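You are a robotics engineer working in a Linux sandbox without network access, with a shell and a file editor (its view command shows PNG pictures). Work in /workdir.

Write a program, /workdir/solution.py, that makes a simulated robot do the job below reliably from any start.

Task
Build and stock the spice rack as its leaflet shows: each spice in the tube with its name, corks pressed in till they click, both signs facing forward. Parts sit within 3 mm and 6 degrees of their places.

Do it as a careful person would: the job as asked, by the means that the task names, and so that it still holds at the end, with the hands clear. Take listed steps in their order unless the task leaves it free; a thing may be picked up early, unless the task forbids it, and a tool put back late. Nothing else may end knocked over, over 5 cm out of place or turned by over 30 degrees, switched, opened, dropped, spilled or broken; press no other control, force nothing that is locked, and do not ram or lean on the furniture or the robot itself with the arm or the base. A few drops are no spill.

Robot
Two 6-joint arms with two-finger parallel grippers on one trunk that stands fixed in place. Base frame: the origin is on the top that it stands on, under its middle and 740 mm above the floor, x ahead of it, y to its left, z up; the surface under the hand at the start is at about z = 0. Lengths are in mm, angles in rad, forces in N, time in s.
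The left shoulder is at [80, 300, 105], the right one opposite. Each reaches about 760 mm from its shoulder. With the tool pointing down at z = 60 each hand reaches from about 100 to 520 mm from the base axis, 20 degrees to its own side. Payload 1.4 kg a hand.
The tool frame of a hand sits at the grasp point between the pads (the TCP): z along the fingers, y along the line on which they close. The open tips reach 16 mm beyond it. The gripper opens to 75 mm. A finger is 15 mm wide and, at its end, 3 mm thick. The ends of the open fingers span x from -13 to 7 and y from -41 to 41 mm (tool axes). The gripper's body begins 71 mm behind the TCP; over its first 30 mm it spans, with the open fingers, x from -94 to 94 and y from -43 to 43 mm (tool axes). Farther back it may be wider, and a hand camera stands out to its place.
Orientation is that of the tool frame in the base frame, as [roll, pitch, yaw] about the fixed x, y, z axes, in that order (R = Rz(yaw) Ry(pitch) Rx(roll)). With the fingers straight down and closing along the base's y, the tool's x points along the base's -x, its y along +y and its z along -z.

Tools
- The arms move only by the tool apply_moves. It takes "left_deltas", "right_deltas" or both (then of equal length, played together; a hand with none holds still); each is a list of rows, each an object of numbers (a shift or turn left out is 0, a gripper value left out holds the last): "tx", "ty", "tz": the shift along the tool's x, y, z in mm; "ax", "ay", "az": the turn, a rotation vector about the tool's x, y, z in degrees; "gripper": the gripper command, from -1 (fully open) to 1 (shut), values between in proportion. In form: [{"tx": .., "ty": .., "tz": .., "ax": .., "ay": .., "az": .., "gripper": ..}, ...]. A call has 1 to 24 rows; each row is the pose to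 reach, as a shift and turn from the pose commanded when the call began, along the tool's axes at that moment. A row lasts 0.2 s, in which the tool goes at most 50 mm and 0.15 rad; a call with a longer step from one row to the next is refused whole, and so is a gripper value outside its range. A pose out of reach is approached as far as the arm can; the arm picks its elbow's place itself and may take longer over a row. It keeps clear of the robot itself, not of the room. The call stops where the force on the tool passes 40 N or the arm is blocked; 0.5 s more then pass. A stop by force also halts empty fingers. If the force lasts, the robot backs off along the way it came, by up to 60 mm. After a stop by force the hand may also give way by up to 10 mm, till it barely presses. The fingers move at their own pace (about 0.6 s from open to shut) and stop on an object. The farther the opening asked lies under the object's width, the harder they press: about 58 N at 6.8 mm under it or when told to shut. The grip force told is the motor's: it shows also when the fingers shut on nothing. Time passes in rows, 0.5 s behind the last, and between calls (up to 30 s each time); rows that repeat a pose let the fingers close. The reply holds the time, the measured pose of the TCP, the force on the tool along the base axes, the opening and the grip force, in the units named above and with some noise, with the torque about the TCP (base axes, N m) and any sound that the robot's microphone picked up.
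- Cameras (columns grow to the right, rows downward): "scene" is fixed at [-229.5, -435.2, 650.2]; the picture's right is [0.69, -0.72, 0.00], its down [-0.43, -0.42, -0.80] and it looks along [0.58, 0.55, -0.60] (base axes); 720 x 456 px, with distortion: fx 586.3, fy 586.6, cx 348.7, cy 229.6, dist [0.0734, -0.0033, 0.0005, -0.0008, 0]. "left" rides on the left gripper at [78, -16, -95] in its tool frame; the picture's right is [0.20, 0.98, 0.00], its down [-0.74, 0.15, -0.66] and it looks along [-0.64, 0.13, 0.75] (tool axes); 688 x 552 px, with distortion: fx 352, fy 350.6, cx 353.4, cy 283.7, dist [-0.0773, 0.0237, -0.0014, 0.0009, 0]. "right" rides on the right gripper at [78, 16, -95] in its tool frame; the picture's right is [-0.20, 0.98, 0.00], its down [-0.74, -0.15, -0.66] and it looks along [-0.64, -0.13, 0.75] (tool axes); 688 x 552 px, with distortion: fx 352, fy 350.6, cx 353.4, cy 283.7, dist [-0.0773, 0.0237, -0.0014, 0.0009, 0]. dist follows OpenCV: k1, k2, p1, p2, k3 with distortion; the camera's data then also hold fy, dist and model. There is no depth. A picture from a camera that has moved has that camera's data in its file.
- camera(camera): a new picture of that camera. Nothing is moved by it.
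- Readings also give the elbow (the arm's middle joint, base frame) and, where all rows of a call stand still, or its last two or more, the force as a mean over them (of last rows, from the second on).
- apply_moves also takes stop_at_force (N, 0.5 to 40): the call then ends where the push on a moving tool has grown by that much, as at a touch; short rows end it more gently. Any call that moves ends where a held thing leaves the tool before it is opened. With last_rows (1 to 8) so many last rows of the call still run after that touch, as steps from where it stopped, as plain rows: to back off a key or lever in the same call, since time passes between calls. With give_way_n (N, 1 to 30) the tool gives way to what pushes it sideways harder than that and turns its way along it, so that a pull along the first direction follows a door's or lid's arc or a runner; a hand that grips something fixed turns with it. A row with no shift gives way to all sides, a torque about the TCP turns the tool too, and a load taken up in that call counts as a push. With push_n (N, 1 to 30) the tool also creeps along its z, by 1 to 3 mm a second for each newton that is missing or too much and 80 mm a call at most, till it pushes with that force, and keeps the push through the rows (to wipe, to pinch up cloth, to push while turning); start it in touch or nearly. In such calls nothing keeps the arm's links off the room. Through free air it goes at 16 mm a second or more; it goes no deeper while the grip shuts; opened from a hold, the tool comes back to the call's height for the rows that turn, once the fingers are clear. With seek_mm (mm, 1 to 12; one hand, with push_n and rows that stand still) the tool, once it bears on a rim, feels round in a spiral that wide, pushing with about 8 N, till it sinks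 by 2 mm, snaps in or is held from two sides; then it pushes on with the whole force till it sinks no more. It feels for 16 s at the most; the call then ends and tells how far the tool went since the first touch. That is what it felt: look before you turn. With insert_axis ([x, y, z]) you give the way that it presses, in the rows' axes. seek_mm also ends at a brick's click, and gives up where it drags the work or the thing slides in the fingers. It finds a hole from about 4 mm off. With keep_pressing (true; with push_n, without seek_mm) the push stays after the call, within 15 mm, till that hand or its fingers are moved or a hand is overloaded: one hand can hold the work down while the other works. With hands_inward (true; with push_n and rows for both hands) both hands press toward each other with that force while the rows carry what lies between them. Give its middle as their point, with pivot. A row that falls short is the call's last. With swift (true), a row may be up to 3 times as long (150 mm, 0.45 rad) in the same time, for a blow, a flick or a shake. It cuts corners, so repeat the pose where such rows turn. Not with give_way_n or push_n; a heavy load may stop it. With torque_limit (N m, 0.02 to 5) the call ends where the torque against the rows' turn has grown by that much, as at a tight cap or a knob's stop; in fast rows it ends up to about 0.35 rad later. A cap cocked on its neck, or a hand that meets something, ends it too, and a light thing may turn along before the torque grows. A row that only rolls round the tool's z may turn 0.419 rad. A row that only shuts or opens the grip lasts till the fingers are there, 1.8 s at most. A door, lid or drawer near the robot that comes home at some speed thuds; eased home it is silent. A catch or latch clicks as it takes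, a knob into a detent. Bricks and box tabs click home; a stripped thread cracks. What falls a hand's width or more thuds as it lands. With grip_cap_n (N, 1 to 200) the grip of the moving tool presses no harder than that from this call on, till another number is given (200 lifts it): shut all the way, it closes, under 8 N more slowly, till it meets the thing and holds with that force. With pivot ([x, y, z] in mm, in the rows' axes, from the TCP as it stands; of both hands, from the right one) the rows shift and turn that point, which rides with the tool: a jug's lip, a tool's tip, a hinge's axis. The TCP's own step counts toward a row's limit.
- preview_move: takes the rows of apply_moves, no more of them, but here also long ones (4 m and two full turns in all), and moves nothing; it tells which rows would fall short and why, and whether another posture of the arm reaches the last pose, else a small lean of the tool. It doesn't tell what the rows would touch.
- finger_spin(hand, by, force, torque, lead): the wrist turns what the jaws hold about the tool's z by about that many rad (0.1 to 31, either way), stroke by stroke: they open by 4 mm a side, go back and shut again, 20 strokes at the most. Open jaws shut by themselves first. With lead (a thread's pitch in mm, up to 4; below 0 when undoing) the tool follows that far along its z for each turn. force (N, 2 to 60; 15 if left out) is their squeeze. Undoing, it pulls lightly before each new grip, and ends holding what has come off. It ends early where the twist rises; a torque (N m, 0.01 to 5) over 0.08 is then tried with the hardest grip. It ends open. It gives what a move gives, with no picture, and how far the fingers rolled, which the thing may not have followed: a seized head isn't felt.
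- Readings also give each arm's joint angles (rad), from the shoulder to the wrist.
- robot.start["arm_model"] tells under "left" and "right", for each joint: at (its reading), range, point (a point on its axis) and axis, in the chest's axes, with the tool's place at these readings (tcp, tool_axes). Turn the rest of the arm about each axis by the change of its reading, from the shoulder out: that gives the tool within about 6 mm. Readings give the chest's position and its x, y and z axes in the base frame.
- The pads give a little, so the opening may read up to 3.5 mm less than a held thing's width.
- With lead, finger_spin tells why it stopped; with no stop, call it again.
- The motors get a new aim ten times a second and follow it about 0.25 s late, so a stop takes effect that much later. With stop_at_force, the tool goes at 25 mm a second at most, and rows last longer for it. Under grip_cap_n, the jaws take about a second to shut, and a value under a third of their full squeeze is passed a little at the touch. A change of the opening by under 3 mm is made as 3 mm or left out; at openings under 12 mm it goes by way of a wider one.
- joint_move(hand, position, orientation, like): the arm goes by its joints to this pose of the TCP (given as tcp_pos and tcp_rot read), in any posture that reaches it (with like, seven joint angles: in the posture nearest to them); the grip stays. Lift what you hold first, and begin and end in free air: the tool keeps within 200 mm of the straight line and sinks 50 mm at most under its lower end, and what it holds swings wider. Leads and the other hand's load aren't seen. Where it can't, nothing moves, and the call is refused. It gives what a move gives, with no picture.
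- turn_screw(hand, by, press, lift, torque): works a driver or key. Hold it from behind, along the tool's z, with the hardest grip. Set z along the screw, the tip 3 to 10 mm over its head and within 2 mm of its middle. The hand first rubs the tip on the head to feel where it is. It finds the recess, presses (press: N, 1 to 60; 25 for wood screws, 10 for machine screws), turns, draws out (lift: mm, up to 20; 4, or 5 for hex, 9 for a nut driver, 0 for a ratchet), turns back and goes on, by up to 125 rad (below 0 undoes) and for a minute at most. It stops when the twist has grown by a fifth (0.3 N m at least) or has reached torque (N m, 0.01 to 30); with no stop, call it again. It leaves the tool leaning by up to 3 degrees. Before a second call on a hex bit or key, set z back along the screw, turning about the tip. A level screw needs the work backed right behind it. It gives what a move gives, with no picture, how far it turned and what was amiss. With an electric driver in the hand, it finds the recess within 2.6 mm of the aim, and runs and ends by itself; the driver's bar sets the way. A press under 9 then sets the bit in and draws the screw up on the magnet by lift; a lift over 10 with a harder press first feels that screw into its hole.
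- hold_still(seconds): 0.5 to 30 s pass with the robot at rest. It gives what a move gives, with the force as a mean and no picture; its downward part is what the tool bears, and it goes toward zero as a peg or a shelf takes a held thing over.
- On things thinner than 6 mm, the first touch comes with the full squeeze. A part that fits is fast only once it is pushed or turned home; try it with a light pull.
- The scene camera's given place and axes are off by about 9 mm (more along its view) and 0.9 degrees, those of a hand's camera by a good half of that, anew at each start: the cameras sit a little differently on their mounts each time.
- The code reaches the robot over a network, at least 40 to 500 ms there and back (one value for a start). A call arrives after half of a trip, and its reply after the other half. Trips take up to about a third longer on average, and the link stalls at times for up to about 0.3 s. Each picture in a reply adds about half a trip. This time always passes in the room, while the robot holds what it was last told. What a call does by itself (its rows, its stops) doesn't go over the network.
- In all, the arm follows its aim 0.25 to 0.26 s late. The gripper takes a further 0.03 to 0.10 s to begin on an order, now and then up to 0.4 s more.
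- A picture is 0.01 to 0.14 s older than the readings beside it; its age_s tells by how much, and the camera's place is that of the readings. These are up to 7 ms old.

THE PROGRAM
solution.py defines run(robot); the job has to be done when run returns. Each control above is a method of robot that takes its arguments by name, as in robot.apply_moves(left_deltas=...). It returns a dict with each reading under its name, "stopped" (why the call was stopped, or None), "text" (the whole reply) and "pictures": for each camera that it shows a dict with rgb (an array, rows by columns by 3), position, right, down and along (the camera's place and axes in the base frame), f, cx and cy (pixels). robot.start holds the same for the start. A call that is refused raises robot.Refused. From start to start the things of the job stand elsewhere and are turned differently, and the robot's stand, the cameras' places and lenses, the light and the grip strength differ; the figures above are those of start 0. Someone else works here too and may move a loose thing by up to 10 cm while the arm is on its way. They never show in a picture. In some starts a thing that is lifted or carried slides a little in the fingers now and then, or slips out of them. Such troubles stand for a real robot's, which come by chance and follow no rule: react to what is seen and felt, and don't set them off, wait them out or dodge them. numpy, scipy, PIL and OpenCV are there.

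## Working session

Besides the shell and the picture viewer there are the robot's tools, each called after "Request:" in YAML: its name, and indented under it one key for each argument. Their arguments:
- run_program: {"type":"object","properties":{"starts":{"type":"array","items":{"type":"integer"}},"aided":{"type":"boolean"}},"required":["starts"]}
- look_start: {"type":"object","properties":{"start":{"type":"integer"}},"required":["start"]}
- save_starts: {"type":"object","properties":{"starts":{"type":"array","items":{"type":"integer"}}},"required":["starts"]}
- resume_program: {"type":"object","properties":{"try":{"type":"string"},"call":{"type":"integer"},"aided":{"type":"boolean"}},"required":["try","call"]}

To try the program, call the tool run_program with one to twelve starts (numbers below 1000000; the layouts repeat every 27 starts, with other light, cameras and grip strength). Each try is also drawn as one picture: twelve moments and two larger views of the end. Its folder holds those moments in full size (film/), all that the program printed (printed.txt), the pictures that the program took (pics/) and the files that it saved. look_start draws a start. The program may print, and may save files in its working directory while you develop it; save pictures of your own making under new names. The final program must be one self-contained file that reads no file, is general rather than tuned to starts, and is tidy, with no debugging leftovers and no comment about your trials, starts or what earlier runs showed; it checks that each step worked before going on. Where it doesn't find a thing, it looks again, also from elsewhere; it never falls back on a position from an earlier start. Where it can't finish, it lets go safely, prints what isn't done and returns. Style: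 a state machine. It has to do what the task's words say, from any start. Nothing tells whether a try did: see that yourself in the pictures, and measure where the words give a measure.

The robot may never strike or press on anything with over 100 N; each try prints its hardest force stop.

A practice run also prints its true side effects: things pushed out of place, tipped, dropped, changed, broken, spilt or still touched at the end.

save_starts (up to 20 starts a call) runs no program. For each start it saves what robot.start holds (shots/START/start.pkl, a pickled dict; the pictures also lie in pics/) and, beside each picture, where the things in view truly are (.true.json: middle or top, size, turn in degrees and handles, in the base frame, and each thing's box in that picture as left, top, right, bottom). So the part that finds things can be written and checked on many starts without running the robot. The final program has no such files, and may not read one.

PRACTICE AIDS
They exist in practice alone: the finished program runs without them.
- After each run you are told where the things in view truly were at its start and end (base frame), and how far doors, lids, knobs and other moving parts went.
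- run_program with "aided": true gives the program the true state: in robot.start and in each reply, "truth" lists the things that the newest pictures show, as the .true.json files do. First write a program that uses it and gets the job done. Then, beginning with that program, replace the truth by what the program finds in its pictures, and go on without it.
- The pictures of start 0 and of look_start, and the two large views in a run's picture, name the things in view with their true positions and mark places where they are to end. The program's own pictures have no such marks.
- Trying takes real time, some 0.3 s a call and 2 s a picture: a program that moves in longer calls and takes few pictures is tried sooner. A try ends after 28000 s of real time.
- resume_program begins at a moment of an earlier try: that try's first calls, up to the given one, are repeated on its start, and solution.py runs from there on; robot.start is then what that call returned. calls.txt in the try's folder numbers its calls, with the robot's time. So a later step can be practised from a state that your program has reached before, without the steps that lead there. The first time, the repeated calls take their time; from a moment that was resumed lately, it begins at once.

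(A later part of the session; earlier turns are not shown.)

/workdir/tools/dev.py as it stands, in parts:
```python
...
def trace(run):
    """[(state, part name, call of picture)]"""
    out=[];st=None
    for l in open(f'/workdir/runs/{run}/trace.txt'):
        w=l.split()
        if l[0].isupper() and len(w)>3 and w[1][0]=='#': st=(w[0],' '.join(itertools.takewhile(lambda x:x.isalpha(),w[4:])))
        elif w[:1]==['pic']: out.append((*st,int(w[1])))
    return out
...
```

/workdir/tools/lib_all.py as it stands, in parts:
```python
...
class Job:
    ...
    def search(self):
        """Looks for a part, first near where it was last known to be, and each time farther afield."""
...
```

```bash
cd /workdir; cat lib/65_find.py | sed -n 100,193p; cat lib/30_shapes.py | sed -n 75,149p; cat tools/dev.py
```

```text
def tint_at(pictures, shape, T, others, points=None):
    """The median colour of a thing's skin, as the logarithms of green and of blue over red."""
    points = shape.skin if points is None else points
    colours = [np.ones((1, 3))]
    for p in pictures:
        near_side = apply(T, points[~shape.blocks(apply(inv(T), p.T[:3, 3]), points, -0.05)])
        colours.append(sample(p.smooth(), p.project(near_side[in_sight(p, near_side, others)])))
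    colour = np.log(np.vstack(colours) + 8)
    return np.median(colour[:, 1:] - colour[:, :1], 0)


@dataclass
class Sighting:
    T: np.ndarray
    middle: np.ndarray
    support: float
    in_view: bool
    tint: np.ndarray


def distinct(sightings):
    """The best sighting of each thing, the clearest first."""
    best = sorted(sightings, key=lambda seen: -seen.support)
    return [seen for n, seen in enumerate(best) if all(norm(seen.middle - other.middle) > 25 for other in best[:n])]


def stands_upright(T):
    return abs(T[2, 2]) > 0.99


def examine(pictures, shape, T, others, reach=3.0, rise=0.7):
    """Fits a thing that rests within about reach of a pose, and about rise of its height."""
    views = best_views(pictures, shape, T, others)
    level = pose(None, apply(T, shape.middle))
    turning = 0 if shape.round and stands_upright(T) else reach / shape.radius
    T, fit = locate(views, shape, T, np.array([reach, reach, rise, 0, 0, turning]), others, (6, 3), level)
    support = fit.support * min(1.0, fit.count / 60)
    return Sighting(T, apply(T, shape.middle), support, fit.count >= 60, tint_at(views, shape, T, others))


def from_above(shape, rest):
    """The edge samples of a thing at rest, as seen from high over it."""
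    edges = shape.outline(apply(inv(rest), 1e4 * Z + X))
    return np.c_[apply(rest, edges[:, :3]), edges[:, 3:] @ rest[:3, :3].T]


def find_leaflets(points, known):
    """The leaflets that lean back behind the work, as slabs through the features of their print."""
    points = points[(points[:, 2] > 25) & (norm(points[:, :2]) < 1100)]
    for thing in known:
        points = points[thing.shape.distance(apply(inv(thing.T), points)) > 15]
    slabs = []
    while (plane := best_plane(points, unit([-1, 0, 0.6]), 17 * DEG, 1.5)) is not None:
        off = np.abs(points @ plane[:3] - plane[3])
        on, points = points[off < 2.5], points[off > 4]
        side = unit(np.cross(Z, plane[:3]))
        frame = pose(np.c_[side, -plane[:3], np.cross(plane[:3], side)], X * plane[3] / plane[0])
        on = apply(inv(frame), on)
        on = on[np.argsort(on[:, 0])]
        for run in np.split(on, np.flatnonzero(np.diff(on[:, 0]) > 90) + 1):
            if len(run) >= 15 and np.ptp(run[:, 2]) > 60:
                slab = box(np.ptp(run[:, 0]) + 90, 12, 0, max(run[:, 2].max() + 50, 330), run[[0, -1], 0].mean(), 5)
                slabs.append(Thing("leaflet", Shape([slab]), frame))
    return slabs


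class Clutter:
    """Whatever else stands on the table, as a field of distances. It serves in place of a shape.

    Thin tops don't show in the heights, so the room over anything counts as tight.
    """
    STEP = 2 * CELL

    def __init__(self, low, heights):
        heights = ndimage.maximum_filter(heights, 3)[::2, ::2].T
        self.low = np.r_[low, 0]
        levels = np.arange(0, 221, self.STEP)
        free = (heights[:, :, None] == 0) | (heights[:, :, None] + 3 < levels)
        free[0, 0, 0] = False
        beside = ndimage.distance_transform_edt(free[:, :, 0])[:, :, None] * self.STEP
        over = np.hypot(np.maximum(beside - 15, 0), np.maximum(levels - 140, 0))
        self.field = np.minimum(ndimage.distance_transform_edt(free) * self.STEP, 10 + over).astype(np.float32)
        self.middle = self.low + self.STEP * np.array(free.shape) / 2
        self.radius = norm(self.middle - self.low)

    def distance(self, points):
        cells = np.clip((points - self.low) / self.STEP + 0.5, 0, np.array(self.field.shape) - 1).astype(int)
        return self.field[tuple(np.moveaxis(cells, -1, 0))]

    def hides(self, eye, points):
        return np.any([self.distance(points + share * (eye - points)) == 0 for share in np.linspace(0.08, 0.7, 12)], 0)


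    def __init__(self, solids, edges=(), skin=None, screens=None):
        self.solids = solids
        self.screens = screens or solids
        self.edges = np.vstack([np.zeros((0, 6)), *edges])
        self.cloud = np.vstack([s.surface() for s in solids])
        self.skin = self.cloud if skin is None else np.vstack(skin)[:, :3]
        self.height = self.cloud[:, 2].max()
        self.middle = (self.cloud.min(0) + self.cloud.max(0)) / 2
        self.radius = norm(self.cloud - self.middle).max()
        self.round = solids[0].round

    def blocks(self, eye, points, margin):
        return np.any([s.blocks(eye, points, margin) for s in self.solids], 0)

    def hides(self, eye, points):
        return np.any([s.blocks(eye, points, 0.3) for s in self.screens], 0)

    def distance(self, points):
        return np.min([s.distance(points) for s in self.solids], 0)

    def outline(self, eye):
        """The edge samples that can be seen from the eye."""
        rows = [self.edges]
        for s in self.solids[:1] if self.round else ():
            turn_away = math.acos(min(1.0, s.half[0] / max(norm(eye[:2]), 1e-6)))
            for a in math.atan2(eye[1], eye[0]) + np.array([-turn_away, turn_away]):
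                p = s.centre + s.half[0] * np.array([math.cos(a), math.sin(a), 0])
                rows.append(line(p - s.half[2] * Z, p + s.half[2] * Z, 3.0))
        rows = np.vstack(rows)
        return rows[~self.blocks(eye, rows[:, :3], -0.25)]


MORTISE_X = 90.0
SOCKET_X = (-52.0, 0.0, 52.0)
SLOT_Y = 35.0
BAND = (36.5, 58.3)
HEADLINE_Z = 127.6

BASE = Shape([box(216, 92, 0, 22)],
             [rectangle(0, 0, 22, 216, 92, 6, 6), rectangle(0, 0, 0, 216, 92, 6, 10)]
             + [rectangle(x, 0, 22, 13, 31, 1, 3) for x in (-MORTISE_X, MORTISE_X)]
             + [circle(x, 0, 22, 14.5) for x in SOCKET_X]
             + [line((-half, y + side, 22), (half, y + side, 22), 6)
                for half, y in ((49, SLOT_Y), (29, -SLOT_Y)) for side in (-1.8, 1.8)])
RAIL = Shape([box(216, 48, 0, 12)],
             [rectangle(0, 0, 12, 216, 48, 6, 6), rectangle(0, 0, 0, 216, 48, 6, 10)]
             + [rectangle(x, 0, 12, 13, 31, 1, 3) for x in (-MORTISE_X, MORTISE_X)]
             + [circle(x, 0, 12, 15) for x in SOCKET_X])
UPRIGHT = Shape([box(12, 46, 11, 59), box(11.6, 30, 0, 70)],
                [posts(12, 46, 12, 58, 3), posts(12, 30, 60, 69, 3), posts(12, 30, 2, 10, 3), rectangle(0, 0, 70, 11, 29, 1, 2.5),
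                 rectangle(0, 0, 1, 11, 29, 1, 2.5), rectangle(0, 0, 11, 12, 46, 0, 3)]
                + [line((-6, y, 59), (6, y, 59), 2.5) for y in (-23, 23)]
                + [line((x, 16 * s, 59), (x, 23 * s, 59), 2.5) for x in (-6, 6) for s in (-1, 1)])
TUBE = Shape([cylinder(28, 1.5, 105), cylinder(24, 0, 1.5)],
             [circle(0, 0, z, 14.1, 1.5) for z in BAND] + [circle(0, 0, z, 14) for z in (1.5, 105)] + [circle(0, 0, 105.3, 12)],
             [circle(0, 0, z, 14.1) for z in (39.5, 41.5, 53.5, 55.5)], [cylinder(28, *BAND)])
CORK = Shape([cylinder(29.8, 10.5, 23.4), cylinder(20, 0, 10.5), cylinder(26.6, 23.4, 25)],
             [circle(0, 0, z, radius, 1.7) for z, radius in ((25, 13.55), (23.4, 15), (10.5, 14.7), (0, 10))],
             [circle(0, 0, z, 15) for z in (15, 20)] + [circle(0, 0, 25, 8)])
BARK, STALK, PODS = (Shape([cylinder(2 * radius, 0, length)],
                           [circle(0, 0, z, radius, 2) for z in (0, length)] + [circle(0, 0, z, 5.8, 2) for z in ties],
                           [circle(0, 0, z, radius) for z in (28, 34, 40, 46, 52, 72, 77)])
                     for radius, length, ties in ((6, 80, ()), (6, 84, ()), (5.3, 84, (18.5, 21.5, 60.5, 63.5))))
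HEADER = Shape([box(100, 3, 0, 170)],
               [posts(100, 3, 0, 170, 6), rectangle(0, 0, 0, 100, 3), rectangle(0, 0, 170, 100, 3, 0, 2.5),
                line((-50, -1.5, HEADLINE_Z), (50, -1.5, HEADLINE_Z), 2)])
HEADER_HALO = Shape([box(108, 12, 40, 174)])
PRICE = Shape([box(60, 3, 0, 36)], [posts(60, 3, 0, 36, 2.5)] + [rectangle(0, 0, z, 60, 3, 0, 3) for z in (0, 36)])
CARD_STAND = Shape([box(120, 180, 0, 18), box(106, 16, 18, 40, y=69)],
                   [rectangle(0, 0, 18, 120, 180, 9, 5), rectangle(0, 0, 0, 120, 180, 9, 8)])
FILLING_STAND = Shape([box(112, 250, 0, 18)],
                      [rectangle(0, 0, 18, 112, 250, 9, 6), rectangle(0, 0, 0, 112, 250, 9, 10)]
                      + [circle(-30, y, 18, 14.5) for y in (-90, 0, 90)])

import sys,pickle,glob,time,warnings,os
sys.path.insert(0,'/workdir/tools')
from lib_all import *
import lib_all
from PIL import Image
from mont import mont
np.set_printoptions(precision=2,suppress=True,linewidth=170)
def load(run): return pickle.load(open(f'/workdir/runs/{run}/log.pkl','rb'))
def tcp(r,h): return pose(Rotation.from_euler('xyz',r[h+'_tcp_rot']).as_matrix(), r[h+'_tcp_pos'])
def shots(run):
    out=[];last=None
    for tag,r in load(run):
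        if 'left_tcp_pos' in r: last=r
        for c,p in r['pictures'].items(): out.append((c,p,last,r))
    return out
def truth(run):
    d={}
    for tag,r in load(run):
        for t in r.get('truth',[]) or []: d[(t['name'],tuple(t['centre']))]=t
    return list(d.values())
RUNS=sorted((r.split('/')[-1] for r in glob.glob('/workdir/runs/006_*')),key=lambda r:int(r.split('start')[1]))
def calibrated(run,verbose=False):
    S=shots(run);cal={}
    f=f'/workdir/runs/{run}/cal.pkl'
    if os.path.exists(f) and not verbose:
        cal,b,Ts=pickle.load(open(f,'rb'))
        b.pictures=[Picture(s[1],cal[s[0]],s[2][s[0]+'_finger_gap']) for s in S[9:] if s[0]!='scene']
        for p,T in zip(b.pictures,Ts): p.T=T
        return cal,b
    for h in SIDE:
        M=[untwist(inv(tcp(s[2],h))@told_pose(s[1])) for s in S if s[0]==h];cal[h]=Calibration(h,twist(np.mean(M,0)))
        t=time.time();sup=fit_mount(cal[h],[Picture(s[1],cal[h],s[2][h+'_finger_gap']) for s in S[3:9] if s[0]==h])
        if verbose>1: print(run,h,'%.2f %.1fs'%(sup,time.time()-t),untwist(inv(cal[h].told_mount)@cal[h].mount)*[1,1,1,57.3,57.3,57.3])
    P=[Picture(s[1],cal[s[0]],s[2][s[0]+'_finger_gap']) for s in S[9:] if s[0]!='scene']
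    t=time.time();b=Bundle(P);t1=time.time();b.solve((30,20,10,6,3,2,1,.7));b.mark_table();b.solve((3,1.5,.7))
    from types import SimpleNamespace as NS
    flats=[]
    for name,shape in (('rack base',BASE),('top rail',RAIL)):
        T=true_pose([t for t in things(run) if t['name']==name][0]);sp=np.array([5,5,3,.5*DEG,.5*DEG,1*DEG])
        V=[view_of(p,shape,T,sp) for p in P];V=[v for v in V if len(v[1])>100];x=search_edges(V,6,(8,4,4),200)*sp
        flats.append(NS(shape=shape,T=slid(T,x[[0,1,5]])))
    b.solve((3,3,2,2,1.5,1,1,.7,.7,.7),flats)
    if verbose:
        pts=b.points[b.sure()];tb=pts[(abs(pts[:,2])<7)&(pts[:,1]>330)]
        print('  %.1f+%.1fs'%(t1-t,time.time()-t1),len(b.points),len(pts),'inl %.2f'%(b.miss<1).mean(),'min/pic',np.sort(np.bincount(b.seen_in,b.miss<1))[:3],'nudge %.2f'%b.x[30:].std(),'table',len(tb),np.percentile(tb[:,2],[25,50,75]) if len(tb) else 0)
        for k in (0,1): print('    ',(b.x[15*k:15*k+15]*ARM_SPREAD*([57.3]*6+[1]*6+[57.3]*3)).round(1))
    b.pictures=None;pickle.dump((cal,b,[p.T for p in P]),open(f,'wb'));b.pictures=P
    return cal,b
LAY=pickle.load(open('/workdir/view/layouts.pkl','rb'))
def things(run):
    d={}
    for t in LAY[int(run.split('start')[1])%27]+truth(run):
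        if 'size' in t: d[(t['name'],tuple(t['centre']))]=t
    return list(d.values())
def virtual(p,c,size,n=400):
    z=unit(c-p.T[:3,3]);x=unit(np.cross(z,Z));y=np.cross(z,x)
    g=np.linspace(-size,size,n);P=c+g[None,:,None]*x+g[:,None,None]*y
    uv=p.project(P).astype(np.float32);im=cv2.remap(p.rgb,uv[...,0],uv[...,1],cv2.INTER_CUBIC)
    def to(Q):
        d=Q-p.T[:3,3];d=d/(d@z)[...,None]*norm(c-p.T[:3,3]);return np.stack([d@x,d@y],-1)/size*(n-1)/2+(n-1)/2
    return im,to
def true_pose(t):
    return pose(rot_z(t['yaw']*DEG),[t['centre'][0],t['centre'][1],t['foot_top_z'][0]])
def view_of(p,shape,T,spread):
    e=shape.outline(apply(inv(T),p.T[:3,3]));e=e[p.shows(p.project(apply(T,e[:,:3])))]
    C=inv(p.T)@T
    return p,e,lambda x:C@twist(x*spread)
def draw(im,uv,col=(0,255,0),k=1):
    for u,v in uv: cv2.circle(im,(int(round(((u+.5)*k-.5)*16)),int(round(((v+.5)*k-.5)*16))),12,col,-1,cv2.LINE_AA,4)
def ang(r,h='left'):
    q=np.array(r[h+'_joint angles']);sg=-SIDE[h];return np.array([sg*q[0],q[1],q[3],q[4],sg*(q[5]-math.pi/2),sg*q[6]])
def rectify(p,F,ext,res):
    xs=np.arange(ext[0],ext[1],res);ys=np.arange(ext[3],ext[2],-res);P=apply(F,np.stack([*np.meshgrid(xs,ys),np.zeros((len(ys),len(xs)))],-1))
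    uv=p.project(P).astype(np.float32);im=cv2.remap(p.rgb,uv[...,0],uv[...,1],cv2.INTER_CUBIC).astype(np.float32);im[~p.shows(uv)]=np.nan;return im
def ruled(im,ext,res,step=10):
    im=np.nan_to_num(im).astype(np.uint8).copy()
    for x in np.arange(np.ceil(ext[0]/step)*step,ext[1],step):
        u=int(round((x-ext[0])/res));cv2.putText(im,'%d'%x,(u-8,12),0,0.35,(0,0,255))
        for y in np.arange(np.ceil(ext[2]/step)*step,ext[3],step):
            v=int(round((ext[3]-y)/res));cv2.circle(im,(u,v),1,(0,255,255),-1)
            if x<ext[0]+step: cv2.putText(im,'%d'%y,(2,v+3),0,0.35,(0,0,255))
    return Image.fromarray(im)
warnings.simplefilter('ignore')
from types import SimpleNamespace as NS
NAMES={'rack base':'rack base','rack upright':'upright','top rail':'rail','red-labelled tube':'red tube','blue-labelled tube':'blue tube','green-labelled tube':'green tube','long cinnamon bark':'cinnamon','vanilla pod bundle':'vanilla','lemongrass stalk':'lemongrass','cork stopper':'cork','header sign':'header sign','price sign':'price sign'}
def is_named(p,t): return t['name'] in NAMES and (p.name.startswith('cork') if t['name']=='cork stopper' else p.name.endswith(NAMES[t['name']]) and not p.name.startswith('cork'))
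def world_from_truth(th):
    parts=kit()
    for t in th:
        for p in parts:
            if p.T is None and is_named(p,t): p.T=true_pose(t);break
    P={p.name:p for p in parts};st=[]
    st.append(Thing('card stand',CARD_STAND,P['header sign'].T@pose(None,(0,-69,-5))))
    for n,y in (('vanilla',0),('cinnamon',-90)):
        if P[n].T is not None: st.append(Thing('filling stand',FILLING_STAND,P[n].T@pose(None,(-30,y,-5))));break
    return parts[0],parts[1:],st
class FakeRobot:
    def __init__(self,s): self.start=pickle.load(open(f'/workdir/shots/{s}/start.pkl','rb'))
def leaflets_for(s):
    run=f'006_start{s}'
    if run in RUNS:
        cal,b=calibrated(run);base,parts,st=world_from_truth(things(run));return find_leaflets(b.points[b.sure()],[t for t in [base]+parts+st if t.T is not None])
    base=[t for t in LAY[s] if t['name']=='rack base'][0]
    R=np.c_[-Y,[.866,0,-.5],[.5,0,.866]]
    return [Thing('leaflet',Shape([box(1400,12,0,330,0,5)],[]),pose(R,[max(base['centre'][0]+95,480),100,0]))]
def layout(s):
    rb=FakeRobot(s);arms=[Arm(rb,h) for h in SIDE];base,parts,st=world_from_truth(things(f'006_start{s}') if f'006_start{s}' in RUNS else LAY[s])
    if base.T[1,0]>0: base.T=base.T@pose(rot_z(math.pi))
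    return arms,base,parts,list(fixtures())+st+leaflets_for(s)+[base]
def unpack(o):
    return {**o,'pictures':{c:{**p,'rgb':cv2.imdecode(p['rgb'],1)} for c,p in o.get('pictures',{}).items()}}
SURV={int(r.split('start')[1])%27:r.split('/')[-1] for r in glob.glob('/workdir/runs/006_*')+glob.glob('/workdir/runs/011_*')+glob.glob('/workdir/runs/012_*')}
def raw_survey(s):
    """arms with mounts, survey pictures (uncalibrated), truth"""
    run=SURV[s];arms={h:Arm(FakeRobot(s),h) for h in SIDE};tr=list(LAY[s])
    if run[:3]=='006':
        S=[(x[0],x[1],x[2]) for x in shots(run)[3:] if x[0]!='scene'];tr+=truth(run)
    else:
        S=[];last=None
        for n,k,o in load(run)[1]:
            if 'left_tcp_pos' in o: last=o
            if n=='camera': S.append((k['camera'],unpack(o)['pictures'][k['camera']],last));tr+=o.get('truth',[])
    for h,a in arms.items():
        F=[x for x in S if x[0]==h][:3]
        a.calibration=Calibration(h,twist(np.mean([untwist(inv(tcp(x[2],h))@told_pose(x[1])) for x in F],0)))
        a.sup=fit_mount(a.calibration,[Picture(x[1],a.calibration,x[2][h+'_finger_gap']) for x in F])
    P=[Picture(x[1],arms[x[0]].calibration,x[2][x[0]+'_finger_gap']) for x in S[6:]]
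    return list(arms.values()),P,list({(t['name'],tuple(t['centre'])):t for t in tr if 'size' in t}.values())
def slim(P):
    for p in P: p.clear=None
def fat(P):
    for p in P: p.__dict__.pop('smooth',None)
def surveyed(s):
    arms,P,B,tr,pts=pickle.load(open(f'/workdir/view/sv{s}.pkl','rb'));fat(P)
    N=Bench()
    for a,b in zip(N.parts+N.stands,B): a.T=b
    N.scenery+=find_leaflets(pts,N.things())
    return arms,P,N,tr
def off(p,tr,T=None):
    T=p.T if T is None else T
    c=[true_pose(t) for t in tr if is_named(p,t)]
    if T is None or not c: return np.full(3,np.nan)
    return min((T[:3,3]-x[:3,3] for x in c),key=norm)
def layout2(s):
    arms,P,B,tr=surveyed(s);f=f'/workdir/view/cl{s}.pkl'
    for a in arms: a.barred=[];a.shunned=[];a.calibration=Calibration(a.hand,np.eye(4))
    base,parts,st=world_from_truth(tr)
    for p,q in zip(B.parts,[base]+parts):
        if p.step in (4,6): p.T=q.T
    if not os.path.exists(f):
        B.map_clutter(Overview(P,TABLE_LOW,TABLE_HIGH));pickle.dump(B.clutter,open(f,'wb'))
    B.clutter=pickle.load(open(f,'rb'))
    return arms,P,B,tr
def why(arm,T,way,gap,things):
    qs=[arm.calibration.angles(P) for P in (T,shifted(T,way))]
    if any(q is None for q in qs): return 'reach'
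    r=np.min([np.minimum(q-JOINT_LOW,JOINT_HIGH-q) for q in qs],0)/DEG
    if r.min()<1.5: return 'j%d:%d'%(r.argmin()+1,r.min())
    if min(q[2] for q in qs)<.48: return 'stretch'
    Ps=[Posture(arm,q,gap) for q in np.linspace(*qs,4)]
    if min(p.berth for p in Ps)<-4: return 'berth'
    c=min((min(p.clearance([t]) for p in Ps),t.name[:6]) for t in things);return '%s:%.0f'%c[::-1]
def diag(arm,part,site):
    for g in part.kind.grips:
        for T in site.poses:
            G=T@g.tool;w=why(arm,G,site.rise*Z,g.width,site.things)
            if w[0]!='j' and w!='reach': print(' ',g.tool[:3,3].round(),g.tool[:3,2].round(1),g.tool[:3,1].round(),'%.1f'%g.cost,w,[(e.round()[[0,2]].tolist(),why(arm,G,G[:3,:3]@e,g.width+12,site.things)) for e in g.exits])
def run_state(run,n=None):
    fs=sorted(glob.glob(f'/workdir/runs/{run}/pd/*.state'),key=lambda f:int(f.split('/')[-1][:-6]))
    f=fs[0] if n is None else [f for f in fs if int(f.split('/')[-1][:-6])<=n][-1]
    A,T,S=pickle.load(open(f,'rb'));arms=[Arm(FakeRobot(0),h) for h in SIDE];B=Bench()
    for a,(c,q,aim,bias) in zip(arms,A): a.calibration.__dict__.update(c);a.q,a.aim,a.bias=q,aim,bias
    for t,(x,f,l) in zip(B.parts+B.stands,T): t.T,t.fitted,t.last_place=x,f,l
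    B.scenery+=[Thing('leaflet',Shape([Solid(c,h,False)]),x) for c,h,x in S]
    return arms,B
def run_pic(run,n,arms):
    d=pickle.load(open(f'/workdir/runs/{run}/pd/%03d.pkl'%n,'rb'));h,gap=pickle.load(open(f'/workdir/runs/{run}/pd/%03d.gap'%n,'rb'))
    ns=sorted(int(f.split('/')[-1][:-4]) for f in glob.glob(f'/workdir/runs/{run}/pd/*.pkl'))
    fs=sorted((f for f in glob.glob(f'/workdir/runs/{run}/pics/*.png') if '/000_' not in f),key=lambda f:int(f.split('/')[-1].split('_')[0]))
    d['rgb']=np.array(Image.open(fs[ns.index(n)]).convert('RGB'));assert h in fs[ns.index(n)].split('/')[-1]
    p=Picture(d,[a for a in arms if a.hand==h][0].calibration,gap);p.truth=d['truth'] or [];return p
def trace(run):
    """[(state, part name, call of picture)]"""
    out=[];st=None
    for l in open(f'/workdir/runs/{run}/trace.txt'):
        w=l.split()
        if l[0].isupper() and len(w)>3 and w[1][0]=='#': st=(w[0],' '.join(itertools.takewhile(lambda x:x.isalpha(),w[4:])))
        elif w[:1]==['pic']: out.append((*st,int(w[1])))
    return out
def run_survey(run):
    """arms with mounts and the uncalibrated survey pictures of a dev run"""
    D=f'/workdir/runs/{run}';ns=sorted(int(f.split('/')[-1][:-4]) for f in glob.glob(D+'/pd/*.pkl'))
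    fs=sorted((f for f in glob.glob(D+'/pics/*.png') if '/000_' not in f),key=lambda f:int(f.split('/')[-1].split('_')[0]))
    arms={h:Arm(FakeRobot(0),h) for h in SIDE};S=[];tr=[]
    for n,f in list(zip(ns,fs)):
        d=pickle.load(open(D+'/pd/%03d.pkl'%n,'rb'));d['rgb']=np.array(Image.open(f).convert('RGB'));h='left' if 'left' in f.split('/')[-1] else 'right'
        g=pickle.load(open(D+'/pd/%03d.gap'%n,'rb'))[1] if os.path.exists(D+'/pd/%03d.gap'%n) else None
        S.append((h,d,g));tr+=d['truth'] or []
        if sum(s[2] is not None for s in S)==24: break
    for h,a in arms.items():
        F=[s for s in S if s[0]==h and s[2] is None][-3:]
        T=polar_pose(h,25*SIDE[h],250,300,65)
        told=TOLD[h];a.calibration=Calibration(h,told)
        a.sup=fit_mount(a.calibration,[Picture(x[1],a.calibration,g) for x,g in zip(F,(75,37.5,7.5))])
    return list(arms.values()),[Picture(d,arms[h].calibration,g) for h,d,g in S if g is not None],list({(t['name'],tuple(t['centre'])):t for t in tr if 'size' in t}.values())
TOLD={a.hand:a.calibration.told_mount for a in run_state('013_start40')[0]}
```

```bash
cd /workdir; for r in runs/032_* runs/031_*; do echo -n "$r: "; awk '/^(CHECK|INSPECT)/{st=$1" "$5" "$6} /^[A-Z]/{if($1!="CHECK"&&$1!="INSPECT")st=""} st~/sign|INSPECT/ && /lean/{l=$3; getline; printf "%s:%s/%s/%s ", substr(st,1,1) substr(st,index(st," ")+1,1), l,$3,$5}' $r/trace.txt; echo; done
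```

```text
runs/032_start162: Cp:5.5/sup/n Ch:-2.0/sup/n Ih:4.7/sup/n Ih:-2.3/sup/n Ih:4.0/sup/n Ih:-5.4/sup/n Ih:4.9/sup/n Ih:-2.3/sup/n 
runs/032_start163: Cp:1.4/sup/n Ch:-1.9/sup/n Ih:0.8/sup/n Ih:-1.3/sup/n Ih:0.1/sup/n Ih:-2.3/sup/n Ih:0.3/sup/n Ih:-2.3/sup/n 
runs/032_start165: 
runs/032_start168: Cp:-6.7/sup/n Ch:-2.0/sup/n Ih:3.8/sup/n Ih:-3.4/sup/n Ih:4.6/sup/n Ih:-4.2/sup/n Ih:3.6/sup/n Ih:-5.2/sup/n 
runs/032_start171: 
runs/032_start175: Cp:-6.7/sup/n Ch:-2.0/sup/n Ih:4.3/sup/n Ih:-6.7/sup/n Ih:4.7/sup/n Ih:-1.1/sup/n Ih:5.0/sup/n Ih:-1.3/sup/n 
runs/032_start176: Cp:-4.1/sup/n Ch:5.2/sup/n Ch:5.2/sup/n Ih:1.8/sup/n Ih:-6.7/sup/n Ih:0.2/sup/n Ih:-1.5/sup/n Ih:1.2/sup/n Ih:1.9/sup/n 
runs/032_start179: Cp:-3.9/sup/n Ch:-2.2/sup/n Ih:-5.4/sup/n Ih:-5.4/sup/n Ih:-3.3/sup/n Ih:-5.6/sup/n Ih:-4.0/sup/n Ih:-3.6/sup/n Ih:-5.4/sup/n Ih:-5.5/sup/n Ih:-3.6/sup/n Ch:-2.1/sup/n Ih:-2.4/sup/n Ih:-5.1/sup/n Ih:1.7/sup/n Ih:-4.4/sup/n Ih:1.0/sup/n Ih:-3.8/sup/n Ih:-5.1/sup/n Ih:-4.4/sup/n Ih:-3.8/sup/n Ch:-1.6/sup/n Ih:-1.6/sup/n Ih:-5.0/sup/n Ih:1.7/sup/n Ih:-4.4/sup/n Ih:-0.0/sup/n Ih:-2.6/sup/n Ih:-5.0/sup/n Ih:-4.4/sup/n Ih:-2.6/sup/n 
runs/032_start183: Cp:-0.0/sup/n Ch:-1.6/sup/n Ih:0.1/sup/n Ih:4.7/sup/n Ih:-0.9/sup/n Ih:-4.2/sup/n Ih:-6.7/sup/n Ih:-1.1/sup/n 
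runs/032_start185: Cp:-6.8/sup/n Ch:-2.8/sup/n Ih:1.7/sup/n Ih:-5.7/sup/n Ih:5.5/sup/n Ih:-3.6/sup/n Ih:1.1/sup/n Ih:-3.0/sup/n 
runs/032_start187: Cp:0.1/sup/n Ch:-2.2/sup/n Ih:-1.6/sup/n Ih:-2.5/sup/n Ih:-1.2/sup/n Ih:-2.7/sup/n Ih:0.6/sup/n Ih:-1.2/sup/n 
runs/031_start137: Cp:-2.6/sup/n Ch:-2.3/sup/n Ih:0.5/sup/n Ih:-3.6/sup/n Ih:0.8/sup/n Ih:-3.0/sup/n Ih:-0.4/sup/n Ih:-3.0/sup/n 
runs/031_start139: Cp:1.4/sup/n Ch:-1.9/sup/n Ih:0.7/sup/n Ih:-2.4/sup/n Ih:0.4/sup/n Ih:-2.6/sup/n Ih:0.2/sup/n Ih:-3.2/sup/n 
runs/031_start140: Cp:-1.3/sup/n Ch:-1.8/sup/n Ih:1.0/sup/n Ih:-3.2/sup/n Ih:1.0/sup/n Ih:-3.2/sup/n Ih:0.1/sup/n Ih:-2.7/sup/n 
runs/031_start142: Cp:-6.7/sup/n Ch:-2.4/sup/n Ih:1.5/sup/n Ih:-2.8/sup/n Ih:1.5/sup/n Ih:-2.5/sup/n Ih:-5.6/sup/n Ih:-2.5/sup/n 
runs/031_start143: Cp:1.3/sup/n Ch:-2.1/sup/n Ih:-2.8/sup/n Ih:-2.4/sup/n Ih:0.6/sup/n Ih:-2.9/sup/n Ih:-0.6/sup/n Ih:-2.9/sup/n 
runs/031_start145: Cp:-2.6/sup/n Ch:-2.2/sup/n Ih:-1.5/sup/n Ih:-3.7/sup/n Ih:-0.5/sup/n Ih:-4.9/sup/n Ih:-2.7/sup/n Ih:-2.1/sup/n 
runs/031_start146: Cp:-1.3/sup/n Ch:-1.7/sup/n Ih:1.1/sup/n Ih:-2.3/sup/n Ih:1.2/sup/n Ih:5.4/sup/n Ih:-1.0/sup/n Ih:-3.4/sup/n 
runs/031_start147: Cp:1.4/sup/n Ch:-1.9/sup/n Ih:-2.4/sup/n Ih:-2.9/sup/n Ih:0.5/sup/n Ih:-4.3/sup/n Ih:-0.2/sup/n Ih:-1.3/sup/n 
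runs/031_start150: Cp:-2.6/sup/n Ch:-2.1/sup/n Ih:-0.3/sup/n Ih:-2.6/sup/n Ih:-1.4/sup/n Ih:-2.5/sup/n Ih:0.9/sup/n Ih:-2.6/sup/n 
runs/031_start153: Cp:-2.6/sup/n Ch:0.9/sup/n Ih:-3.3/sup/n Ih:1.4/sup/n Ih:0.2/sup/n Ih:1.4/sup/n Ih:-0.1/sup/n Ih:0.1/sup/n 
runs/031_start154: Cp:1.4/sup/n Ch:-2.6/sup/n Ih:0.8/sup/n Ih:-2.6/sup/n Ih:1.3/sup/n Ih:-2.8/sup/n Ih:2.4/sup/n Ih:-2.3/sup/n 
runs/031_start181: Cp:-1.3/sup/n Ch:-2.5/sup/n Ih:-2.9/sup/n Ih:-4.4/sup/n Ih:-2.9/sup/n Ih:-3.4/sup/n Ih:-2.8/sup/n Ih:-3.4/sup/n 
```

```bash
cd /workdir; cat > /tmp/a.py <<'E'
import glob,re
for r in sorted(glob.glob('runs/03[12]_*')):
    L=open(r+'/trace.txt').read().split('\n');st=None;o=[]
    for i,l in enumerate(L):
        if l[:1].isupper(): st=l
        if st and re.match('CHECK.*sign|INSPECT',st) and l.startswith('   lean'):
            m=re.search(r'sup (\S+) n +(\d+)',L[i+1]);o.append('%s%s:%s/%s'%(st[0],'p' if 'price' in st and st[0]=='C' else '',m[1][1:],m[2]))
    print(r[5:],' '.join(o[:8]))
E
python /tmp/a.py
```

```text
031_start137 Cp:.87/69 C:.88/166 I:.86/64 I:.93/91 I:.65/72 I:.85/154 I:.86/69 I:.81/179
031_start139 Cp:.79/69 C:.80/133 I:.93/69 I:.95/113 I:.90/69 I:.95/162 I:.71/69 I:.96/99
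031_start140 Cp:.80/69 C:.67/85 I:.77/69 I:.82/109 I:.83/69 I:.87/104 I:.86/69 I:.92/84
031_start142 Cp:.78/69 C:.89/142 I:.48/69 I:.82/178 I:.64/69 I:.78/180 I:.55/69 I:.75/179
031_start143 Cp:.76/60 C:.81/186 I:.45/69 I:.77/177 I:.65/72 I:.85/136 I:.75/69 I:.76/134
031_start145 Cp:.80/60 C:.87/148 I:.82/69 I:.91/145 I:.79/72 I:.86/147 I:.58/42 I:.65/179
031_start146 Cp:.84/69 C:.87/146 I:.82/69 I:.86/76 I:.92/52 I:.88/4 I:.57/69 I:.81/124
031_start147 Cp:.82/69 C:.85/175 I:.87/62 I:.86/169 I:.77/72 I:.84/77 I:.59/69 I:.72/9
031_start150 Cp:.89/60 C:.88/147 I:.69/72 I:.81/164 I:.85/69 I:.76/179 I:.91/72 I:.89/123
031_start153 Cp:.90/72 C:.70/90 I:.81/65 I:.86/93 I:.50/69 I:.87/46 I:.52/69 I:.87/154
031_start154 Cp:.83/69 C:.85/174 I:.74/69 I:.73/172 I:.89/69 I:.90/101 I:.52/69 I:.71/178
031_start181 Cp:.79/69 C:.84/175 I:.74/69 I:.77/96 I:.81/72 I:.79/165 I:.76/70 I:.82/180
032_start162 Cp:.79/69 C:.89/147 I:.96/59 I:.95/80 I:.68/69 I:.89/97 I:.90/70 I:.95/145
032_start163 Cp:.81/60 C:.89/156 I:.67/72 I:.95/24 I:.53/69 I:.89/139 I:.86/69 I:.86/178
032_start165 
032_start168 Cp:.76/69 C:.77/44 I:.79/62 I:.77/40 I:.74/69 I:.77/169 I:.79/69 I:.76/170
032_start171 
032_start175 Cp:.77/69 C:.85/175 I:.89/45 I:.00/0 I:.86/69 I:.79/177 I:.83/69 I:.72/180
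032_start176 Cp:.78/69 C:.43/12 C:.43/12 I:.85/64 I:.22/80 I:.90/69 I:.36/82 I:.49/69
032_start179 Cp:.85/60 C:.80/171 I:.48/69 I:.76/145 I:.91/72 I:.88/119 I:.59/69 I:.75/32
032_start183 Cp:.75/69 C:.75/168 I:.87/60 I:.70/53 I:.86/71 I:.69/109 I:.00/0 I:.81/131
032_start185 Cp:.81/69 C:.68/114 I:.77/72 I:.84/158 I:.51/69 I:.74/58 I:.48/69 I:.85/177
032_start187 Cp:.83/60 C:.80/141 I:.67/69 I:.91/16 I:.81/67 I:.92/98 I:.89/70 I:.71/143
```

```bash
cd /workdir; for r in runs/032_* runs/031_*; do echo "$r: $(grep -c 'follow lag' $r/trace.txt) $(grep 'follow lag' $r/trace.txt | head -2 | tr -d '\n')"; done; grep -n -E "follow lag|^[A-Z]|TROUBLE|STOPPED|short" runs/032_start171/trace.txt | sed -n 14,50p
```

```text
runs/032_start162: 2    follow lag [ 0.  -1.   1.6 -0.6 -0.1 -0. ]   follow lag [-0.4 -1.3  1.7 -0.5 -0.2 -0.2]
runs/032_start163: 0 
runs/032_start165: 6    follow lag [ 0.2 -1.   1.7 -0.7  0.2 -0.4]   follow lag [-0.2 -1.7  2.4 -1.4 -0.2  0. ]
runs/032_start168: 0 
runs/032_start171: 43    follow lag [-0.   1.3 -1.7  0.7  0.   0.1]   follow lag [-0.5  0.8 -2.   1.6  0.2 -0.2]
runs/032_start175: 0 
runs/032_start176: 0 
runs/032_start179: 1    follow lag [ 0.  -0.6  2.1 -1.4  0.2  0.3]
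runs/032_start183: 2    follow lag [ 0.1  1.4  0.4  2.3 -0.1 -0.1]   follow lag [-0.2 -0.8  1.7 -0.7  0.1  0. ]
runs/032_start185: 0 
runs/032_start187: 0 
runs/031_start137: 1    follow lag [-1.9  0.2 -0.7  0.9 -1.7 -0.7]
runs/031_start139: 0 
runs/031_start140: 0 
runs/031_start142: 0 
runs/031_start143: 1    follow lag [-0.1 -1.   1.8 -1.3  0.1  0.1]
runs/031_start145: 0 
runs/031_start146: 1    follow lag [ 0.1 -0.8  1.9 -1.  -0.   0.1]
runs/031_start147: 0 
runs/031_start150: 1    follow lag [-0.2 -1.4  1.6 -1.1 -0.  -0.4]
runs/031_start153: 0 
runs/031_start154: 1    follow lag [ 0.1  0.6 -1.8  1.1 -0.5 -0.2]
runs/031_start181: 2    follow lag [ 0.3 -0.   0.1 -0.4 -0.1 -1.7]   follow lag [ 0.2  1.4 -0.   1.6  0.7  0.2]
64:CHECK #130 t350 r467 right upright
69:REACH #134 t350 r475 top rail [172.7 273.6   1.6]
72:GRASP #137 t364 r478 top rail
76:   follow lag [-0.   1.3 -1.7  0.7  0.   0.1]
79:CARRY #150 t405 r490 top rail
80:   follow lag [-0.5  0.8 -2.   1.6  0.2 -0.2]
81:AIM #151 t409 r493 top rail 0
89:   follow lag [-0.6  1.  -1.9  1.4 -0.  -0.5]
90:AIM #161 t450 r512 top rail 1
103:RELEASE #175 t511 r542 top rail
104:   follow lag [-0.2  1.2 -2.7  1.8 -0.1 -0.1]
105:CHECK #177 t515 r543 top rail
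110:REACH #181 t515 r549 red tube [141.7 441.1   1. ]
111:   follow lag [-1.9  0.  -2.1  2.3 -0.6 -1.7]
114:GRASP #185 t530 r554 red tube
115:   follow lag [-1.9  0.2 -1.8  2.1 -0.7 -2. ]
116:   follow lag [-2.3 -0.2 -1.9  2.7 -0.8 -2.3]
120:   follow lag [-1.8 -0.3 -1.4  2.  -0.6 -1.7]
123:CARRY #198 t570 r566 red tube
124:   follow lag [-1.2  0.6 -2.9  1.6 -0.8 -0.8]
125:AIM #200 t578 r571 red tube 0
132:  TROUBLE something is in the left arm's way
133:RECOVER #208 t612 r590 red tube
135:   follow lag [-1.   0.7 -2.1  1.3 -0.8 -0.6]
136:REPLAN #211 t615 r592 red tube
138:CARRY #211 t615 r592 red tube
139:   follow lag [-1.2  0.9 -2.7  2.  -1.  -0.9]
140:AIM #212 t617 r593 red tube 0
147:  TROUBLE something is in the left arm's way
148:RECOVER #220 t651 r612 red tube
150:   follow lag [-1.1  0.9 -2.5  1.7 -0.7 -0.7]
151:REPLAN #223 t654 r614 red tube
153:CARRY #223 t654 r614 red tube
154:   follow lag [-1.5  0.9 -2.6  1.7 -1.  -1. ]
155:AIM #224 t657 r615 red tube 0
162:  TROUBLE something is in the left arm's way
163:RECOVER #232 t690 r632 red tube
```

```bash
cd /workdir; cat > /tmp/a.py <<'E'
import glob,re
for r in sorted(glob.glob('runs/03[012]_*')):
    L=open(r+'/trace.txt').read().split('\n');st=None;o=[]
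    for i,l in enumerate(L):
        if l[:1].isupper(): st=l
        if st and re.match('(REACH|GRASP).*rail',st) and l.startswith('    spot'):
            m=re.search(r'sup (\S+) n +(\d+)',l);o.append('%s:%s/%s'%(st[0],m[1][1:],m[2]))
        if 'sightings top rail' in l: o.append('S'+','.join(x.split('@')[0] for x in l.split()[3:]))
    print(r[5:],' '.join(o))
E
python /tmp/a.py; grep -h sightings runs/03[012]_*/trace.txt | grep -v rail | grep -o -E " [0-9]+@" | tr -d ' @' | sort -n | awk '{h[int($1/5)*5]++} END{for(k in h)print k,h[k]}' | sort -n | tr '\n' ';'
```

```text
030_start125 S79 R:.76/201 G:.73/202
030_start127 S86 R:.88/204 G:.86/207
030_start128 S79 R:.82/189 G:.75/187
030_start130 S87 R:.84/187 G:.83/194
030_start132 S85 R:.86/204 G:.86/206
030_start134 S84 R:.83/187 G:.82/187
030_start135 S77 R:.85/197 G:.85/204
030_start136 S64 R:.87/200 G:.85/202
030_start138 S66 R:.89/185 G:.81/185
030_start141 S72 R:.32/220 S78 R:.89/187 G:.85/188
030_start148 S79 R:.77/188 G:.73/195
030_start149 S79 R:.86/203 G:.83/187
031_start137 S81 R:.84/187 G:.82/187
031_start139 S72 R:.88/187 G:.85/192
031_start140 S77 R:.87/204 G:.81/204
031_start142 S81 R:.81/187 G:.81/188
031_start143 S69 R:.84/195 G:.82/199
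031_start145 S74 R:.84/184 G:.84/185
031_start146 S84 R:.84/187 G:.85/190
031_start147 S85 R:.86/204 G:.87/187
031_start150 S84 R:.87/140 G:.82/165
031_start153 S82 R:.82/222 G:.80/224
031_start154 S83 R:.84/165 G:.81/168 R:.89/187 G:.85/189
031_start181 S85 R:.86/165 G:.85/168 R:.91/186 G:.89/187
032_start162 S75 R:.87/187 G:.85/189
032_start163 S62 R:.85/204 G:.83/187
032_start165 S66 R:.86/187 G:.80/187 S56 R:.88/187 G:.82/187 S61 S60 S58 R:.55/116 S57 R:.55/183 S51 R:.61/196 G:.61/198
032_start168 S69 R:.82/187 G:.77/192
032_start171 S71 R:.81/133 G:.78/142
032_start175 S79 R:.77/201 G:.74/204
032_start176 S82 R:.89/187 G:.82/190
032_start179 S76 R:.85/179 G:.84/185
032_start183 S75 R:.82/189 G:.79/195
032_start185 S72 R:.84/189 G:.78/195
032_start187 S79 R:.80/196 G:.76/199
45 8;50 27;55 49;60 80;65 108;70 98;75 66;80 26;85 2;90 1;
```

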